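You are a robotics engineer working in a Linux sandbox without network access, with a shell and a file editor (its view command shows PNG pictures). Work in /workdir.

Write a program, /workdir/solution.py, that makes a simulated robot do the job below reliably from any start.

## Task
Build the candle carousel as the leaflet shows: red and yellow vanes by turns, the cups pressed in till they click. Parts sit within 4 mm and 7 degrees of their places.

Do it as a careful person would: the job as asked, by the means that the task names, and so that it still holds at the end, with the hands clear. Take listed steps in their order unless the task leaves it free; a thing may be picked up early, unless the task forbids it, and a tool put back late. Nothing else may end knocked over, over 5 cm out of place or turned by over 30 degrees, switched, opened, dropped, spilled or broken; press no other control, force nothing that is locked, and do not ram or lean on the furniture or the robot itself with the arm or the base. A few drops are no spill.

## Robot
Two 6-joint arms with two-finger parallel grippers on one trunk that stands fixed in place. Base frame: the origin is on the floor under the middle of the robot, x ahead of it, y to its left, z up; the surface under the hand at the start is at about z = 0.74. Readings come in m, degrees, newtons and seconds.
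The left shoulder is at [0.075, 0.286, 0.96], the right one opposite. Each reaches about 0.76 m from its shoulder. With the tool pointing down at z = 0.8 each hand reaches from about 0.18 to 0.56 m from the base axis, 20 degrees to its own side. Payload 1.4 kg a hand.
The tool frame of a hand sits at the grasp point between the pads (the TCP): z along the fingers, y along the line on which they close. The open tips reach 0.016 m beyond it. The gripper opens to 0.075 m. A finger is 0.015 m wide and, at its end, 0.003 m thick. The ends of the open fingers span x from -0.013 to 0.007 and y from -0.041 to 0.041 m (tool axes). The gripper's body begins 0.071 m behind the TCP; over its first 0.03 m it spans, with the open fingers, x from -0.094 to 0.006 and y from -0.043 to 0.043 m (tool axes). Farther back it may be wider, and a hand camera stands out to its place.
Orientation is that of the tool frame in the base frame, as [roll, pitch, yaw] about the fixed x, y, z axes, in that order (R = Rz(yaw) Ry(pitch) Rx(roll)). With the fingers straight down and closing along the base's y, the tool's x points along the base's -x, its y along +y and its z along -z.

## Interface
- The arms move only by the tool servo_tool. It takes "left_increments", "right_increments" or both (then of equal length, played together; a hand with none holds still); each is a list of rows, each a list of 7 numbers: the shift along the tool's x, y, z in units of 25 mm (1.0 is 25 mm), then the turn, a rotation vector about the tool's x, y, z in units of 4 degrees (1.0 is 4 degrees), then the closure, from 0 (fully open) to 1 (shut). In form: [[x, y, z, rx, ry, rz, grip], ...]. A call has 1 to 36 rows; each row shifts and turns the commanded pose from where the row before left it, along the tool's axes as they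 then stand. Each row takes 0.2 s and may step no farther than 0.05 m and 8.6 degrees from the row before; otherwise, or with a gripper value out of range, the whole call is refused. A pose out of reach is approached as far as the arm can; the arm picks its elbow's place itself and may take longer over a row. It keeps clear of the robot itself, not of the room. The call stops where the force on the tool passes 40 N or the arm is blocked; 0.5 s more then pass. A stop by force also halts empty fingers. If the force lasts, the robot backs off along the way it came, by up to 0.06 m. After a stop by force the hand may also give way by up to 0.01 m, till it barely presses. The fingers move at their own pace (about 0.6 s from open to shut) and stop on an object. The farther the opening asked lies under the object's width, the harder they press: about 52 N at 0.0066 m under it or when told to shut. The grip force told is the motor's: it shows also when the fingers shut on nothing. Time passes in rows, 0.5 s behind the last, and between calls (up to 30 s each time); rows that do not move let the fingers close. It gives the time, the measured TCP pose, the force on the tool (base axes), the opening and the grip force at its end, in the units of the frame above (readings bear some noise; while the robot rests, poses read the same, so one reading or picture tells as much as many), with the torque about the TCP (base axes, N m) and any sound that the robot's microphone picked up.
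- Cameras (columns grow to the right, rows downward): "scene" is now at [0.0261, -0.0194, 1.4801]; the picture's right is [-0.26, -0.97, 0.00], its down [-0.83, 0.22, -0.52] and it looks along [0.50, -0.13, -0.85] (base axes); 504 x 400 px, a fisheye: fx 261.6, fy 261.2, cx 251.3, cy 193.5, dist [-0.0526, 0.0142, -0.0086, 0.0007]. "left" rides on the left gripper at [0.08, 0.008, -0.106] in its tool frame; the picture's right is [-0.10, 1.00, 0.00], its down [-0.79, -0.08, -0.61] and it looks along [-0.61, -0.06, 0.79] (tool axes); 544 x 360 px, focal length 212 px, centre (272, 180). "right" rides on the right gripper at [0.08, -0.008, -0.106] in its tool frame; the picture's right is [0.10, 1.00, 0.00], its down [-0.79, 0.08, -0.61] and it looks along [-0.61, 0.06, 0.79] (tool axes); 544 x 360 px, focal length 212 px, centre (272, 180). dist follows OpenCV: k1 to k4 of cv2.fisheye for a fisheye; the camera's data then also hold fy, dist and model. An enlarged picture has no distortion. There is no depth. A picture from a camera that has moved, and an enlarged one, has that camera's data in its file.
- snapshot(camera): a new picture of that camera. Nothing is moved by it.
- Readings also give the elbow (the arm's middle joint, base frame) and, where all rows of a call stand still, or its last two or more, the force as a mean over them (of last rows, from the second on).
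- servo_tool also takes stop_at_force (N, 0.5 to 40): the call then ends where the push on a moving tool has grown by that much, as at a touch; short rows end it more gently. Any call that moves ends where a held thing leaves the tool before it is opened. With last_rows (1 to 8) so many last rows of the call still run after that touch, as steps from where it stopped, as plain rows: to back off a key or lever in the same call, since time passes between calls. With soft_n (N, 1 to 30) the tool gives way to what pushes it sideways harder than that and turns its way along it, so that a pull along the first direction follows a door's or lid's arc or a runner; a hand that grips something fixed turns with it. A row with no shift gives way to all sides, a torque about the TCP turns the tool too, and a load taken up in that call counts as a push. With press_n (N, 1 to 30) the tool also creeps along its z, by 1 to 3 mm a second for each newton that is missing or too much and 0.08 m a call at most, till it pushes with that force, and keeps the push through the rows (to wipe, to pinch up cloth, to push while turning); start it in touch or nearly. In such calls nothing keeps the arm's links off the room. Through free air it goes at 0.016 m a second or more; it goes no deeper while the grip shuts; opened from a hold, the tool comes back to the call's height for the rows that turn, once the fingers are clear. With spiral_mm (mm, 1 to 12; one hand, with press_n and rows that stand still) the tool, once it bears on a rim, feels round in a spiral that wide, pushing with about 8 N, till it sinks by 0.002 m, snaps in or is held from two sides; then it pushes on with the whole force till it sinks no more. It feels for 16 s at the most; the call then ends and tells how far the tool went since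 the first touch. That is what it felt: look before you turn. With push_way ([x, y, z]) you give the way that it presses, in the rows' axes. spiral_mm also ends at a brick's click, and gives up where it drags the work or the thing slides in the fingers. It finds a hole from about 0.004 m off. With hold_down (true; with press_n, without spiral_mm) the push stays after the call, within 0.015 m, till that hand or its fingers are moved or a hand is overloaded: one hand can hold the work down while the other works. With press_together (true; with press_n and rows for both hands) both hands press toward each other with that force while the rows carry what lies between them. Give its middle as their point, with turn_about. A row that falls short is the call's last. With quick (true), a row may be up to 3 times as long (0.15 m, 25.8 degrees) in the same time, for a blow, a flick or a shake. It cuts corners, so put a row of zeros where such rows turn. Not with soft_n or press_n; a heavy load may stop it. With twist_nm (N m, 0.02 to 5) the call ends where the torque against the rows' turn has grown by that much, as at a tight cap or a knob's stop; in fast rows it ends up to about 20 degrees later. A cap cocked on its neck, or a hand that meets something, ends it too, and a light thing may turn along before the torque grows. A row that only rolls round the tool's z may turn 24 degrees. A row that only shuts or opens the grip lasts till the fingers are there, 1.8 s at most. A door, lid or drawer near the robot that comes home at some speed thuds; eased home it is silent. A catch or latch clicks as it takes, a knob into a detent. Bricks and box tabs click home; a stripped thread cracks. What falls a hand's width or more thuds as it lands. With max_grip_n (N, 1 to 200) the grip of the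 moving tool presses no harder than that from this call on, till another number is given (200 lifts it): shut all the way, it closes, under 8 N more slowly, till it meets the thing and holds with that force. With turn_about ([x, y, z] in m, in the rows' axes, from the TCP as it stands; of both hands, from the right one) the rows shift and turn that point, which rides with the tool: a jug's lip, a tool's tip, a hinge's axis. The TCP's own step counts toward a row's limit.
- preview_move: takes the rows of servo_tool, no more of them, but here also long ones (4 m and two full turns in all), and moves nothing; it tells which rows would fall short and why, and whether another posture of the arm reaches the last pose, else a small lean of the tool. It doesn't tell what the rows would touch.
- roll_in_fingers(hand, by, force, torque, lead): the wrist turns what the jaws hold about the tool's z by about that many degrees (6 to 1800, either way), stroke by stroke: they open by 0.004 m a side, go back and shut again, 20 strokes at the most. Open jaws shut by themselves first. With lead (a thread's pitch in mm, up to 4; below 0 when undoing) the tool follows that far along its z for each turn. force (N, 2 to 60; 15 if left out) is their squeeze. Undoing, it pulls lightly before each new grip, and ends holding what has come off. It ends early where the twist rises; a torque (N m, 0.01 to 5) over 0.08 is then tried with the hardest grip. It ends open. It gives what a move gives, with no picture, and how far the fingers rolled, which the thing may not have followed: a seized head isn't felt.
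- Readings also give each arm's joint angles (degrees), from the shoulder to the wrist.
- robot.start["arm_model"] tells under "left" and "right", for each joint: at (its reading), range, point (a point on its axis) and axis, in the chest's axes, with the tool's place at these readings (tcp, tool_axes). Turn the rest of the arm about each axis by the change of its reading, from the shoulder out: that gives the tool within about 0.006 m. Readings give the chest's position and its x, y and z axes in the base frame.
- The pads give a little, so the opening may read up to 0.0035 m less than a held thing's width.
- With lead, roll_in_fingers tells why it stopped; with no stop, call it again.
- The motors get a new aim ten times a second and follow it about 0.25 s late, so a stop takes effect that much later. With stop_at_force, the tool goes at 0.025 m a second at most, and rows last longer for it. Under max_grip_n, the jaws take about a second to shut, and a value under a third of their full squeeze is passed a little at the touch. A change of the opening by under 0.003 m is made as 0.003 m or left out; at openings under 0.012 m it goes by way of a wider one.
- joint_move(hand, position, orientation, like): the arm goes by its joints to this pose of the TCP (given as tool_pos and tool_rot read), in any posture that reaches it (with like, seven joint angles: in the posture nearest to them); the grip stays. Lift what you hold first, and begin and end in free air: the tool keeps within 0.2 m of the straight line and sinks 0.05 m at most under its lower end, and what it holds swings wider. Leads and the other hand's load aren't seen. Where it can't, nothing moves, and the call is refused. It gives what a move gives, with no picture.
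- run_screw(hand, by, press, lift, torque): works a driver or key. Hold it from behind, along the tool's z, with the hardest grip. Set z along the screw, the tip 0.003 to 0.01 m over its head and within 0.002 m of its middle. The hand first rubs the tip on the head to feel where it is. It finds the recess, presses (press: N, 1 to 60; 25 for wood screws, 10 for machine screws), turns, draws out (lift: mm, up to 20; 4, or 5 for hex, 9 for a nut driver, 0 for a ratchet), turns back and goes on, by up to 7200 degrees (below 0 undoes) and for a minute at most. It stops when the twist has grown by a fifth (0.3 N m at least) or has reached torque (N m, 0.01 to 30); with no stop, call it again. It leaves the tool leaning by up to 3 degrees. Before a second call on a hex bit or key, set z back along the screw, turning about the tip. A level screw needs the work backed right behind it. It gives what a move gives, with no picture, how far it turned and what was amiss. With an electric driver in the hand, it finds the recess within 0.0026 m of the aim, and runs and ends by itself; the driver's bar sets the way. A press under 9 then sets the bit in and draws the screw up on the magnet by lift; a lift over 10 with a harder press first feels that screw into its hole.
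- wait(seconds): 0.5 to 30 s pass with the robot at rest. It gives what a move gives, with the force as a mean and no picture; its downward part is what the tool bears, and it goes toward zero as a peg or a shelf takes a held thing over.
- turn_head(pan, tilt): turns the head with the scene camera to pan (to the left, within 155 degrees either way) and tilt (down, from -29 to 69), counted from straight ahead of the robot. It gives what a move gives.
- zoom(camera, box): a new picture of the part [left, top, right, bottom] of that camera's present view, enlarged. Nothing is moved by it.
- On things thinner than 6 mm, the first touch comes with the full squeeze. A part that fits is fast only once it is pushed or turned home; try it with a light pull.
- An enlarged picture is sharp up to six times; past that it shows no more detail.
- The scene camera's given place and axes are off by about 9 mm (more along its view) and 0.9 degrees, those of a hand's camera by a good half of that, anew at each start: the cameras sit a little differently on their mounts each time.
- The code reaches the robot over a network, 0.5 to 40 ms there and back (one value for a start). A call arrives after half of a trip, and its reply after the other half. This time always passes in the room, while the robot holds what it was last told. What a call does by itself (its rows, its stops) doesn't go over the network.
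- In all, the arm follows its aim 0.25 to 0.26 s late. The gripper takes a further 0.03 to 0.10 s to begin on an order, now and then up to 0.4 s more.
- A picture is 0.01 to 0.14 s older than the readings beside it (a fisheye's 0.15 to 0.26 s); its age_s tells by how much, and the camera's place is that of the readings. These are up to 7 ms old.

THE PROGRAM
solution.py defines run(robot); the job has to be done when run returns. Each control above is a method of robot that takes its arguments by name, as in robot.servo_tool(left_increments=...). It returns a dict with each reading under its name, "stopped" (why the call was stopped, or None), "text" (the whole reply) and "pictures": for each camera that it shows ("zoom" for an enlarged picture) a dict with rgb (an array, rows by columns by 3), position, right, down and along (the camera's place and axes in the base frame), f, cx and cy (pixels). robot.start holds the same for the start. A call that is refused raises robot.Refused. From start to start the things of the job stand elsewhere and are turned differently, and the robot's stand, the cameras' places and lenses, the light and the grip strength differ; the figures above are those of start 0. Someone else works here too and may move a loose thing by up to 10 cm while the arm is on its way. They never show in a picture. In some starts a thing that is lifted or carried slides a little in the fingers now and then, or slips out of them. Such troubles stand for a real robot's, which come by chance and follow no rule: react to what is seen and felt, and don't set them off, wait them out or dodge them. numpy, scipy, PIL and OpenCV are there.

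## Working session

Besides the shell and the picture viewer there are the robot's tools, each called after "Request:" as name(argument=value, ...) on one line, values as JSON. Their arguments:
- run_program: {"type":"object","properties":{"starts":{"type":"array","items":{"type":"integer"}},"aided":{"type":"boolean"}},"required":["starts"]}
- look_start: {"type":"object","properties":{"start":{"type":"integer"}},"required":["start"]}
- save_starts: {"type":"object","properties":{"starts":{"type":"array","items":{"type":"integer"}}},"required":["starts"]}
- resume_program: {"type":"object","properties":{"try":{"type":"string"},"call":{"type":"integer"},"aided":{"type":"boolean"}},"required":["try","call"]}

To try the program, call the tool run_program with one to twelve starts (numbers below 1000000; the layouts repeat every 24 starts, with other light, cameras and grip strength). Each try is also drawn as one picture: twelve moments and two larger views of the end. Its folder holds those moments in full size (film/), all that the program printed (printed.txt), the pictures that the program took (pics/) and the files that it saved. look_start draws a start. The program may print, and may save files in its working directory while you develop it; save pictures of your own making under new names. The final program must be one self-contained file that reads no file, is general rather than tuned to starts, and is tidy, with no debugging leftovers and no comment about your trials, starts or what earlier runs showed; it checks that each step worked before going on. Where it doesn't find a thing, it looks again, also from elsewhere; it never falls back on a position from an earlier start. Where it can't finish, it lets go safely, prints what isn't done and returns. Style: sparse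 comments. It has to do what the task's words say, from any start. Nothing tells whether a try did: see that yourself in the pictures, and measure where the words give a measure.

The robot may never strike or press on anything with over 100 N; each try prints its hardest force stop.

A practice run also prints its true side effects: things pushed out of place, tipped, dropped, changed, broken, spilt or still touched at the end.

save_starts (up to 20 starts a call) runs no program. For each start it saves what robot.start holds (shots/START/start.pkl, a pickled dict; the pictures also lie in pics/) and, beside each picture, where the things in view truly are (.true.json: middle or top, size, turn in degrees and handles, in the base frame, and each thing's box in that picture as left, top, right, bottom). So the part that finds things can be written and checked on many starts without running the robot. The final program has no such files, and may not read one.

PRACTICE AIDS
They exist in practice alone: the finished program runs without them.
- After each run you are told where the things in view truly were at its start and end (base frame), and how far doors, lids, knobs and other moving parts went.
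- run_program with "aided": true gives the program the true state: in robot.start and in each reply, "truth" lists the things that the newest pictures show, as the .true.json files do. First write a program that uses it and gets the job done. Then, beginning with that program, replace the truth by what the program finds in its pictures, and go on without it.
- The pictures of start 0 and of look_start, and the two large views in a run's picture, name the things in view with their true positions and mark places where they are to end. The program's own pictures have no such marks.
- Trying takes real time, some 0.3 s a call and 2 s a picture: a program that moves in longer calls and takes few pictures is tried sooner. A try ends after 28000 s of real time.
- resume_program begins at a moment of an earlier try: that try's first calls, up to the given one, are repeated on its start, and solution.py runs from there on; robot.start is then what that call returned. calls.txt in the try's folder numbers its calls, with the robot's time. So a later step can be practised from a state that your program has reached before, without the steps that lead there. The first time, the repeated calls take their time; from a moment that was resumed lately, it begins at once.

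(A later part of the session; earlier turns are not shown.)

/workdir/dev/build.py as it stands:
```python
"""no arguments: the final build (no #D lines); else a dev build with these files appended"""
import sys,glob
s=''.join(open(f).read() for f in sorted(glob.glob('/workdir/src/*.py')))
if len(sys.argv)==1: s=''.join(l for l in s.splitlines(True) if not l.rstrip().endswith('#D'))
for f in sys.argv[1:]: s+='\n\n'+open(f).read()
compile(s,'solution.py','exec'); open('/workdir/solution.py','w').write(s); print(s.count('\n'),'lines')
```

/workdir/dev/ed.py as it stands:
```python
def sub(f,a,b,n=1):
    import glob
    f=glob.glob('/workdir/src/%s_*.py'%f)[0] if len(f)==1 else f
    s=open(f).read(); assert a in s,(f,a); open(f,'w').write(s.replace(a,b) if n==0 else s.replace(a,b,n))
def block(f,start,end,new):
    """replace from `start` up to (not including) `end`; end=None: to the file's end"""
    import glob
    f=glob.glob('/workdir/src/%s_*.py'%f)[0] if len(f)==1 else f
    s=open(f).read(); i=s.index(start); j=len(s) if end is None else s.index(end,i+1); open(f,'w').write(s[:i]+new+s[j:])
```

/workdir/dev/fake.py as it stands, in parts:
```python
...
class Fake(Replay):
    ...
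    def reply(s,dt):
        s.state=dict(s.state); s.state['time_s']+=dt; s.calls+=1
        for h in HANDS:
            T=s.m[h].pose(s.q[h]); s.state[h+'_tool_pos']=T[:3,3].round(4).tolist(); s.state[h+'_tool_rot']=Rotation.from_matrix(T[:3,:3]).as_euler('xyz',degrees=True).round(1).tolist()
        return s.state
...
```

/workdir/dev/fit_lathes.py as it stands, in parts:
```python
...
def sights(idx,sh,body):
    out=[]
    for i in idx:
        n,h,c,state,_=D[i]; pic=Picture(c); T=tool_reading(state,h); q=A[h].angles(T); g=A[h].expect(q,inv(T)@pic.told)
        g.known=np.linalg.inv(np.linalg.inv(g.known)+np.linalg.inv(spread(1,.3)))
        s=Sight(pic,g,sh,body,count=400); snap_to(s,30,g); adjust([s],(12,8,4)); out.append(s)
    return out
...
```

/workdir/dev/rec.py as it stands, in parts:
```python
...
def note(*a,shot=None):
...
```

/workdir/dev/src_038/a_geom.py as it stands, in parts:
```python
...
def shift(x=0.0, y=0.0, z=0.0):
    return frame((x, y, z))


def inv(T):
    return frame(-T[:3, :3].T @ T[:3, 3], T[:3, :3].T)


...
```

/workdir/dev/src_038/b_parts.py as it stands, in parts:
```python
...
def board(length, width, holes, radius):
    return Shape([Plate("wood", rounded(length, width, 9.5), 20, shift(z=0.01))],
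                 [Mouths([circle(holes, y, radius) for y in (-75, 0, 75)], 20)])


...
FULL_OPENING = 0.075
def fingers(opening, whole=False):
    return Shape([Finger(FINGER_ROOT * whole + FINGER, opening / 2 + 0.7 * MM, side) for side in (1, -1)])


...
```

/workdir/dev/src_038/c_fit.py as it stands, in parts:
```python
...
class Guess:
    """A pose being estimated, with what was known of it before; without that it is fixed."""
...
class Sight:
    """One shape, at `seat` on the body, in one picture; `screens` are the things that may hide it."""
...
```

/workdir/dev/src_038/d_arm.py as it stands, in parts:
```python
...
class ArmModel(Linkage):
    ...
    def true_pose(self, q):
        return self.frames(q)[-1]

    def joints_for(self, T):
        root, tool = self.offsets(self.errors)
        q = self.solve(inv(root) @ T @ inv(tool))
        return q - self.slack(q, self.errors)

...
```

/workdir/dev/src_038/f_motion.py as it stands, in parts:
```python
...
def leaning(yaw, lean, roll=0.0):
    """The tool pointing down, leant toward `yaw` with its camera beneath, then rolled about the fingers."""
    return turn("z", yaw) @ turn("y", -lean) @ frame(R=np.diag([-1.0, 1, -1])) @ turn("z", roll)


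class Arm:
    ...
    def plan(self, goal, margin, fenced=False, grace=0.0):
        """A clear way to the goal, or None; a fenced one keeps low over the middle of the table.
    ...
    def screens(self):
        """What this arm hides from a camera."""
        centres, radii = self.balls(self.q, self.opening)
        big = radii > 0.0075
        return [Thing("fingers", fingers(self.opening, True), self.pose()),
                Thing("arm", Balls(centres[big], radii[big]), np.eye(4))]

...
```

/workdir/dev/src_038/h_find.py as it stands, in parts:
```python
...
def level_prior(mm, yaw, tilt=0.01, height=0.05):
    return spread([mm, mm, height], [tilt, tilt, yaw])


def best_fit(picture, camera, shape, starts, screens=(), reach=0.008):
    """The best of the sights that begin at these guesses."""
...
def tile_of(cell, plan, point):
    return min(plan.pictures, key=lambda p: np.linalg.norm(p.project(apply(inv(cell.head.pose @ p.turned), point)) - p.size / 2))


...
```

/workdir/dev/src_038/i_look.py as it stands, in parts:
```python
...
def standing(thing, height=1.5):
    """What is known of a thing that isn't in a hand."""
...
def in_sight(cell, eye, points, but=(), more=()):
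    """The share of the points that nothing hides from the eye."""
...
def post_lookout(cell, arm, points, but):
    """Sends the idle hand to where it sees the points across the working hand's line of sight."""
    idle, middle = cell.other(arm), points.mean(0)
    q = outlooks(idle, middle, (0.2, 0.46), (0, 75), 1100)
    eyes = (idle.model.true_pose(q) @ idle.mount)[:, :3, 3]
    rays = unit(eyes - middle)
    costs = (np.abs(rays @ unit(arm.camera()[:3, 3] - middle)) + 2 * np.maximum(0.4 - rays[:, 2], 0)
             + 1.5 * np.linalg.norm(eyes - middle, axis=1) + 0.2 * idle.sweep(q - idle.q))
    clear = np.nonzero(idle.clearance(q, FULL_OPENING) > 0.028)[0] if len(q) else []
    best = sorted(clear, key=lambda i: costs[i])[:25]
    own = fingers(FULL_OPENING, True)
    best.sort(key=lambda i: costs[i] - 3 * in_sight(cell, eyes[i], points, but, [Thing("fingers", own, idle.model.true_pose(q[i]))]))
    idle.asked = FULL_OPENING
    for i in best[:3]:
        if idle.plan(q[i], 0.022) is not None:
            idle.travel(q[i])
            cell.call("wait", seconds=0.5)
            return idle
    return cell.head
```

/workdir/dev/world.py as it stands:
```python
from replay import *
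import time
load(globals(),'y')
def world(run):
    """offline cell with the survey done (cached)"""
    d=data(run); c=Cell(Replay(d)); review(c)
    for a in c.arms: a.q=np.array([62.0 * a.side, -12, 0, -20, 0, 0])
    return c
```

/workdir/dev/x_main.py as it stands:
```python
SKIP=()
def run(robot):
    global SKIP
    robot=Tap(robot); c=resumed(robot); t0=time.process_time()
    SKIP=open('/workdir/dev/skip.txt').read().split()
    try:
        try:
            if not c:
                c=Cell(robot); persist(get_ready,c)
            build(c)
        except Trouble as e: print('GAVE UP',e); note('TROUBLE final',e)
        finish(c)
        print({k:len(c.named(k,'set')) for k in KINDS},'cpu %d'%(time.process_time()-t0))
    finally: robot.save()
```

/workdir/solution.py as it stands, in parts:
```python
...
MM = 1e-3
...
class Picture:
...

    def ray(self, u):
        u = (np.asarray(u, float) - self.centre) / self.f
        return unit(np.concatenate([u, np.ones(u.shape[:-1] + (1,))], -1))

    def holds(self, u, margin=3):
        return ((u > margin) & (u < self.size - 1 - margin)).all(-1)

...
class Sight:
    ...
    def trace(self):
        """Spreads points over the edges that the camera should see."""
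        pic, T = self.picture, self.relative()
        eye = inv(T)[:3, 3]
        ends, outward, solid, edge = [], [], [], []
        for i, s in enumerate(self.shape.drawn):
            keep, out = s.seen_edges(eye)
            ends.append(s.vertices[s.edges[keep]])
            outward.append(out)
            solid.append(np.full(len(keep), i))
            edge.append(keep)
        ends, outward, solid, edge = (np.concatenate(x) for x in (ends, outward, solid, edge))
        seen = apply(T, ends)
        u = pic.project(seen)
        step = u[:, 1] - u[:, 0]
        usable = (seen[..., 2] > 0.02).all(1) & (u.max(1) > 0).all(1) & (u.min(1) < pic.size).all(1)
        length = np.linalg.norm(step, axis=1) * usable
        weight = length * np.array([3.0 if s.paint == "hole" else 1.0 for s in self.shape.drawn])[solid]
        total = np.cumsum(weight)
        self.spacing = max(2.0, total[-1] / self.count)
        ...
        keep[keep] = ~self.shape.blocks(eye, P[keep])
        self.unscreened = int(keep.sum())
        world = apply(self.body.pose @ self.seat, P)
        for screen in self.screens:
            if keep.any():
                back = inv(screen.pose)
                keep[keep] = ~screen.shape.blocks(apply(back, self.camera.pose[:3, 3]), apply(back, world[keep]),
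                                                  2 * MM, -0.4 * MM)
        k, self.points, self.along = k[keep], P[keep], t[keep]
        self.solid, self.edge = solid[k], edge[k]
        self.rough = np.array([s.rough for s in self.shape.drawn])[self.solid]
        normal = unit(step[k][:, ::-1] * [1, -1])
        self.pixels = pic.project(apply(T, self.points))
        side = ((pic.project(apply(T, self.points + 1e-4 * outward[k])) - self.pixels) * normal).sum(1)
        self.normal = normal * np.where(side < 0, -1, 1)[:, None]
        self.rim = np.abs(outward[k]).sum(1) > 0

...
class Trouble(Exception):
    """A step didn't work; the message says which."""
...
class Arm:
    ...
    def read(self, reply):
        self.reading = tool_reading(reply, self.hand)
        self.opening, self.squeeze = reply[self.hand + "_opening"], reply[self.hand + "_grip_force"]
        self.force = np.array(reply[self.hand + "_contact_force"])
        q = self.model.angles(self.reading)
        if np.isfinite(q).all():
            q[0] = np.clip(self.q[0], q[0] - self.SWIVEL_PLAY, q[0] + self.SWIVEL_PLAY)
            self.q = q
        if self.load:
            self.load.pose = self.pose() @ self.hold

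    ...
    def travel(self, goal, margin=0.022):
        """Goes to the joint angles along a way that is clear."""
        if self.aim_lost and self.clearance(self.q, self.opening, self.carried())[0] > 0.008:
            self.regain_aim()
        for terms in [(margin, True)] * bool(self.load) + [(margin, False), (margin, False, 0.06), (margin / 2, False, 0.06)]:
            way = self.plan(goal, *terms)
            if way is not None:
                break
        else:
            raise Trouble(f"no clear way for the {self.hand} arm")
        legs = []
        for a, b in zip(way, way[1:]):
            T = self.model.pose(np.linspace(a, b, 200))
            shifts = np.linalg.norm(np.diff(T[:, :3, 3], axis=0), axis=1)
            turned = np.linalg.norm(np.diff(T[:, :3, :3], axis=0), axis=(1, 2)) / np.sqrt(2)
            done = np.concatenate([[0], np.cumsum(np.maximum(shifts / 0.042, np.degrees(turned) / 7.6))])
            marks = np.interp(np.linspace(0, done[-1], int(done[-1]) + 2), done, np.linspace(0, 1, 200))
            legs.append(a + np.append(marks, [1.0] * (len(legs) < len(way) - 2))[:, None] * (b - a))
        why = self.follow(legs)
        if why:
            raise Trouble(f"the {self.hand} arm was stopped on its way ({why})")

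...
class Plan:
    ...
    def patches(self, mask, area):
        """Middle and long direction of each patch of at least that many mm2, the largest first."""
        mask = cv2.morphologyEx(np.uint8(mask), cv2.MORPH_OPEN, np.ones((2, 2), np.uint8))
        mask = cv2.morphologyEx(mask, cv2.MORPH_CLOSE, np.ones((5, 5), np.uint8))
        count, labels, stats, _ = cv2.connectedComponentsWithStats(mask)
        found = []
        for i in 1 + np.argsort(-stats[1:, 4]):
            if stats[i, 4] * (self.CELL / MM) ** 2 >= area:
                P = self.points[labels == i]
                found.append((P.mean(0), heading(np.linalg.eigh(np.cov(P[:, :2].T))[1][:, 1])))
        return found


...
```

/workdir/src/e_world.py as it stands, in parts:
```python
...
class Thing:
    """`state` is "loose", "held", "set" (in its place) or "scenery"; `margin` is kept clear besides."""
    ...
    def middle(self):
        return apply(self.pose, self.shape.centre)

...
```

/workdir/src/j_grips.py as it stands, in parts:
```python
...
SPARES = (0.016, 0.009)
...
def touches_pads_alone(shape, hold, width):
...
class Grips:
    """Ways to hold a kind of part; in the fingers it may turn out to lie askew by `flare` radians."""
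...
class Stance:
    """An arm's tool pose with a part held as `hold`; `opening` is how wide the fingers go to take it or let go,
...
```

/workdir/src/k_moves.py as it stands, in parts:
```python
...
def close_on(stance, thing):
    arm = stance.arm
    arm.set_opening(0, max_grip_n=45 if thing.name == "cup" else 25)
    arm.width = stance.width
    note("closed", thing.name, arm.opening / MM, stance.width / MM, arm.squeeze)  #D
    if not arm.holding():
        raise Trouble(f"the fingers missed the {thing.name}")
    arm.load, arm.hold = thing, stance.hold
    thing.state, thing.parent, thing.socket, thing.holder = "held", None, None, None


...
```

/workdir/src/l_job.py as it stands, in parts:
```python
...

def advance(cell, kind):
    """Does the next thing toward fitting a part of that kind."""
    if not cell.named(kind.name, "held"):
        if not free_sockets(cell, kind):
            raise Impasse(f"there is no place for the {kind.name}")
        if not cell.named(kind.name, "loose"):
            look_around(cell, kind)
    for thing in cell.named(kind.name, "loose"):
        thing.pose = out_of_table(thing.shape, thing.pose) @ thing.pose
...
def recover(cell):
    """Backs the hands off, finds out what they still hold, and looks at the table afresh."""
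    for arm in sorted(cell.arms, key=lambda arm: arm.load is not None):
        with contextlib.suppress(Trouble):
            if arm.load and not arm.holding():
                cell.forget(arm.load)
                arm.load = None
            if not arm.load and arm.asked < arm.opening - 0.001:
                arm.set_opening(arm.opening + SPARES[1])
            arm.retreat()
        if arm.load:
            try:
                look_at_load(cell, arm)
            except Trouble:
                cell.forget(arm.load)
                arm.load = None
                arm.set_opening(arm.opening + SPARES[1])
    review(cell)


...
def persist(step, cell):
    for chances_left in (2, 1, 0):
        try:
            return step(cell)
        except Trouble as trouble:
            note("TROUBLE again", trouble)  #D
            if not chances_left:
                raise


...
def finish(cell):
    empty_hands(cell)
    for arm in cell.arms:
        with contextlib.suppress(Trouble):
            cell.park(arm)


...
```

```bash
cd /workdir && cat > dev/e_tmp.py <<'EOF'
from ed import *
block('c','    def ray(self, u):','    def holds','')
sub('c','''        ends, outward, solid, edge = [], [], [], []''','''        ends, outward, solid = [], [], []''')
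sub('c','''            edge.append(keep)
        ends, outward, solid, edge = (np.concatenate(x) for x in (ends, outward, solid, edge))''','''        ends, outward, solid = (np.concatenate(x) for x in (ends, outward, solid))''')
sub('c','''        k, self.points, self.along = k[keep], P[keep], t[keep]
        self.solid, self.edge = solid[k], edge[k]
''','''        k = k[keep]
        self.points, self.solid = P[keep], solid[k]
''')
sub('f','''        self.opening, self.squeeze = reply[self.hand + "_opening"], reply[self.hand + "_grip_force"]
''','''        self.opening = reply[self.hand + "_opening"]
''')
sub('k',', stance.width / MM, arm.squeeze)',', stance.width / MM)')
sub('h','''        count, labels, stats, _ = cv2.connectedComponentsWithStats(mask)
        found = []''','''        _, labels, stats, _ = cv2.connectedComponentsWithStats(mask)
        found = []''')
sub('f','''        """Goes to the joint angles along a way that is clear."""
''','''        """Goes to the joint angles along a way that is clear."""
        if np.isnan(goal).any():
            raise Trouble(f"the {self.hand} hand doesn't reach that far")
''')
EOF
cd dev && python3 e_tmp.py && cd .. && python3 dev/build.py && python3 dev/t_lint.py && awk 'length>130 {print FILENAME": "FNR": "$0}' solution.py; grep -n "Refused" solution.py; grep -l "Traceback" runs/0[23]*/printed.txt
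```

```text
2854 lines
unused top: ['run']
unused methods: []
unused attrs: set()
unread attrs never stored: ['AXES', 'CELL', 'CORNER', 'FRICTION', 'LEVEL', 'SQUARE', 'STIFFNESS', 'SWEEP', 'SWIVEL_PLAY']
undefined top k
undefined top x
undefined top y
undefined top degrees
undefined top a
long lines [(1340, 137), (1914, 139)]
[]
solution.py: 1340:             q = arm.model.joints_for(np.array([shift(x, y * arm.side, z) @ leaning(10 * arm.side, 30) for z in np.arange(0.85, 1.1, 0.04)
solution.py: 1496:     sights = [Sight(tile_of(cell, plan, t.middle()), camera, t.shape, Guess(t.pose, level_prior(25, 3)), count=400) for t in found]
solution.py: 1508:         sight = Sight(tile_of(cell, plan, board.middle()), Guess(cell.head.pose), board.shape, Guess(board.pose, level_prior(5, 2)),
solution.py: 1914:             sights.append(best_fit(picture, camera, thing.shape, [Guess(thing.pose, standing(thing), 0.12, thing.holder)], screens, reach))
solution.py: 1970:     best.sort(key=lambda i: costs[i] - 3 * in_sight(cell, eyes[i], points, but, [Thing("fingers", own, idle.model.true_pose(q[i]))]))
solution.py: 2061:     return Grips(kind, [(hold, width * MM, cost) for hold, width, cost in pinches if touches_pads_alone(kind.shape, hold, width * MM)])
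solution.py: 2218:                     best = [Stance(cost, s.arm, T, inv(T) @ places[k] @ given.hold, s.width, min(s.width + SPARES[0], FULL_OPENING))
1095:        except self.cell.robot.Refused:
runs/022_start3/printed.txt
runs/022_start9/printed.txt
runs/023_start7/printed.txt
runs/026_start18/printed.txt
```

```bash
cd /workdir && for r in 022_start3 022_start9 023_start7 026_start18; do echo == $r; tail -5 runs/$r/printed.txt | cut -c1-200; done; awk 'length>125' solution.py | wc -l; awk 'length>120' solution.py | wc -l
```

```text
== 022_start3
    why = self.follow([self.leg(T, point)], force)
                       ~~~~~~~~^^^^^^^^^^
  File "solution.py", line 1095, in leg
    raise Trouble(f"the {self.hand} hand doesn't reach that far")
<run_path>.Trouble: the right hand doesn't reach that far
== 022_start9
    follow_carousel(cell, plan)
    ~~~~~~~~~~~~~~~^^^^^^^^^^^^
  File "solution.py", line 1562, in follow_carousel
    raise Trouble("the base isn't in view")
<run_path>.Trouble: the base isn't in view
== 023_start7
    ~~~~~~~~~~~^^^^^^^
  File "solution.py", line 1226, in forget
    self.things.remove(thing)
    ~~~~~~~~~~~~~~~~~~^^^^^^^
ValueError: list.remove(x): x not in list
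== 026_start18
  File "solution.py", line 1722, in review
    carousel = follow_carousel(cell, plan)
  File "solution.py", line 1669, in follow_carousel
    raise Trouble("the base isn't in view")
<run_path>.Trouble: the base isn't in view
26
59
```

```bash
cd /workdir && cat > dev/e_tmp.py <<'EOF'
from ed import *
sub('l','''def advance(cell, kind):''','''# Besides a step that fails, a fit or a plan may find no answer.
FAULTS = (Trouble, ValueError, IndexError)


def advance(cell, kind):''')
sub('l','''        except Trouble as trouble:
            note("TROUBLE again", trouble)  #D''','''        except FAULTS as trouble:
            note("TROUBLE again", trouble)  #D''')
sub('l','''        except Trouble as trouble:
            print(trouble)
            note("TROUBLE", trouble)  #D''','''        except FAULTS as trouble:
            print(trouble)
            note("TROUBLE", trouble if isinstance(trouble, Trouble) else __import__("traceback").format_exc())  #D''')
sub('l','''        except FAULTS as trouble:
            note("TROUBLE again", trouble)  #D
            if not chances_left:
                raise
''','''        except FAULTS as trouble:
            print(trouble)
            note("TROUBLE again", trouble)  #D
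            if not chances_left:
                raise Trouble("giving up") from trouble
''')
sub('l','''    except Trouble as trouble:
        print(trouble)
    finish(cell)''','''    except (Trouble, robot.Refused) as trouble:
        print(trouble)
    finish(cell)''')
sub('l','contextlib.suppress(Trouble)','contextlib.suppress(*FAULTS)',0)
sub('g','''            q = arm.model.joints_for(np.array([shift(x, y * arm.side, z) @ leaning(10 * arm.side, 30) for z in np.arange(0.85, 1.1, 0.04)
                                               for x, y in ((0.4, 0.4), (0.45, 0.34), (0.37, 0.32), (0.48, 0.42))]))
''','''            places = [shift(x, y * arm.side, z) for z in np.arange(0.85, 1.1, 0.04)
                      for x, y in ((0.4, 0.4), (0.45, 0.34), (0.37, 0.32), (0.48, 0.42))]
            q = arm.model.joints_for(np.array(places) @ leaning(10 * arm.side, 30))
''')
sub('h','''    sights = [Sight(tile_of(cell, plan, t.middle()), camera, t.shape, Guess(t.pose, level_prior(25, 3)), count=400) for t in found]
''','''    sights = [Sight(tile_of(cell, plan, t.middle()), camera, t.shape, Guess(t.pose, level_prior(25, 3)), count=400)
              for t in found]
''')
sub('h','''        sight = Sight(tile_of(cell, plan, board.middle()), Guess(cell.head.pose), board.shape, Guess(board.pose, level_prior(5, 2)),
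                      cell.screens(plan.eye, board.middle(), board.shape.radius, [board]))
''','''        screens = cell.screens(plan.eye, board.middle(), board.shape.radius, [board])
        sight = Sight(tile_of(cell, plan, board.middle()), Guess(cell.head.pose), board.shape,
                      Guess(board.pose, level_prior(5, 2)), screens)
''')
sub('i','''            sights.append(best_fit(picture, camera, thing.shape, [Guess(thing.pose, standing(thing), 0.12, thing.holder)], screens, reach))
''','''            start = Guess(thing.pose, standing(thing), 0.12, thing.holder)
            sights.append(best_fit(picture, camera, thing.shape, [start], screens, reach))
''')
sub('i','''    own = fingers(FULL_OPENING, True)
    best.sort(key=lambda i: costs[i] - 3 * in_sight(cell, eyes[i], points, but, [Thing("fingers", own, idle.model.true_pose(q[i]))]))
''','''    own = {i: Thing("fingers", fingers(FULL_OPENING, True), idle.model.true_pose(q[i])) for i in best}
    best.sort(key=lambda i: costs[i] - 3 * in_sight(cell, eyes[i], points, but, [own[i]]))
''')
sub('j','''    return Grips(kind, [(hold, width * MM, cost) for hold, width, cost in pinches if touches_pads_alone(kind.shape, hold, width * MM)])
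''','''    return Grips(kind, [(hold, width * MM, cost) for hold, width, cost in pinches
                        if touches_pads_alone(kind.shape, hold, width * MM)])
''')
sub('j','''                    best = [Stance(cost, s.arm, T, inv(T) @ places[k] @ given.hold, s.width, min(s.width + SPARES[0], FULL_OPENING))
                            for s, T in ((given, places[k]), (taken, places[k] @ across))]
''','''                    part = places[k] @ given.hold
                    best = [Stance(cost, s.arm, T, inv(T) @ part, s.width, min(s.width + SPARES[0], FULL_OPENING))
                            for s, T in ((given, places[k]), (taken, places[k] @ across))]
''')
EOF
cd dev && python3 e_tmp.py && cd .. && python3 dev/build.py && python3 dev/t_lint.py && python3 dev/build.py dev/rec.py dev/x_main.py && cat dev/t_fake.py | head -30
```

```text
2865 lines
unused top: ['run']
unused methods: []
unused attrs: set()
unread attrs never stored: ['AXES', 'CELL', 'CORNER', 'FRICTION', 'LEVEL', 'SQUARE', 'STIFFNESS', 'SWEEP', 'SWIVEL_PLAY']
undefined top k
undefined top x
undefined top y
undefined top degrees
undefined top a
long lines []
[]
3002 lines
from fake import *
import world as W
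W.SKIP=[a[1:] for a in sys.argv if a[0]=='-']; V='v' in sys.argv
def quiet(*a,**k):
    if V or a[0].isupper() and 'held' not in a[3:4]: note(*a)
W.note=quiet; W.true_of=lambda *a:None
_give=W.Arm.give; W.Arm.give=lambda s,f,*a:_give(s,f,*a) if a else np.zeros(6)
real_review=review
def offline(run):
    r=Fake(data(run)); c=Cell(r); real_review(c)
    W.review=lambda cell:[cell.park(a) for a in cell.arms]
    W.observe=lambda cell,viewers,known,focus:np.ones(len(known))
    W.look_closer=W.look_at_load=lambda *a:None
    def close(s,t): r.width[s.arm.hand]=s.width; close_on(s,t)
    def let(a,o): r.width[a.hand]=0; let_go(a,o)
    def down(cell,s):
        t=s.arm.load; note('LAY',t.name,s.tool[:3,3],angle((s.tool@s.hold)[:3,2],UP)); lay_down(cell,s); t.pose=lay(cell,t.shape,t.pose,t.middle()+UP); cell.things.append(t)
    def slew_(cell,s): t=s.target[0].thing; slew(cell,s); t in cell.things or cell.things.append(t)
    W.close_on,W.let_go,W.lay_down,W.slew=close,let,down,slew_
    st=r.servo_tool
    def servo(**k):
        out=st(**k); out["text"]="heard: snap"; return out
    r.servo_tool=servo
    return r,c
W.PATIENCE=8
if __name__=='__main__':
  for run in [a for a in sys.argv[1:] if a[0]=='0']:
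    r,c=offline(run); t0=time.time(); build(c); print(run,{k:len(c.named(k,'set')) for k in KINDS},r.calls,'calls',r.state['time_s'],'s; cpu',time.time()-t0)
```

```bash
cd /workdir/dev && (OMP_NUM_THREADS=1 timeout 400 python3 t_fake.py 031_start67 > /tmp/f1.txt 2>&1 & OMP_NUM_THREADS=1 timeout 400 python3 t_fake.py 031_start29 > /tmp/f2.txt 2>&1; wait); tail -8 /tmp/f1.txt | cut -c1-200; tail -3 /tmp/f2.txt | cut -c1-200; grep -c TROUBLE /tmp/f1.txt /tmp/f2.txt
```

```text
    r=Fake(data(run)); c=Cell(r); real_review(c)
  File "/workdir/dev/fake.py", line 6, in __init__
    Replay.__init__(s,d); s.state={k:v for k,v in s.start.items() if k not in('pictures','truth')}; s.state.update(stopped=None,text='')
    ~~~~~~~~~~~~~~~^^^^^
  File "/workdir/dev/replay.py", line 6, in __init__
    s.state=[l[2] for l in d['L'] if l[0]=='turn_head'][0]; s.full=[p[1] for p in d['P'] if 'dist' in p[1]][0]; s.n=0
                                                                   ~~~~~~~~~~~~~~~~~~~~~~~~~~~~~~~~~~~~~~~~^^^
IndexError: list index out of range
    s.state=[l[2] for l in d['L'] if l[0]=='turn_head'][0]; s.full=[p[1] for p in d['P'] if 'dist' in p[1]][0]; s.n=0
                                                                   ~~~~~~~~~~~~~~~~~~~~~~~~~~~~~~~~~~~~~~~~^^^
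IndexError: list index out of range
/tmp/f1.txt:0
/tmp/f2.txt:0
```

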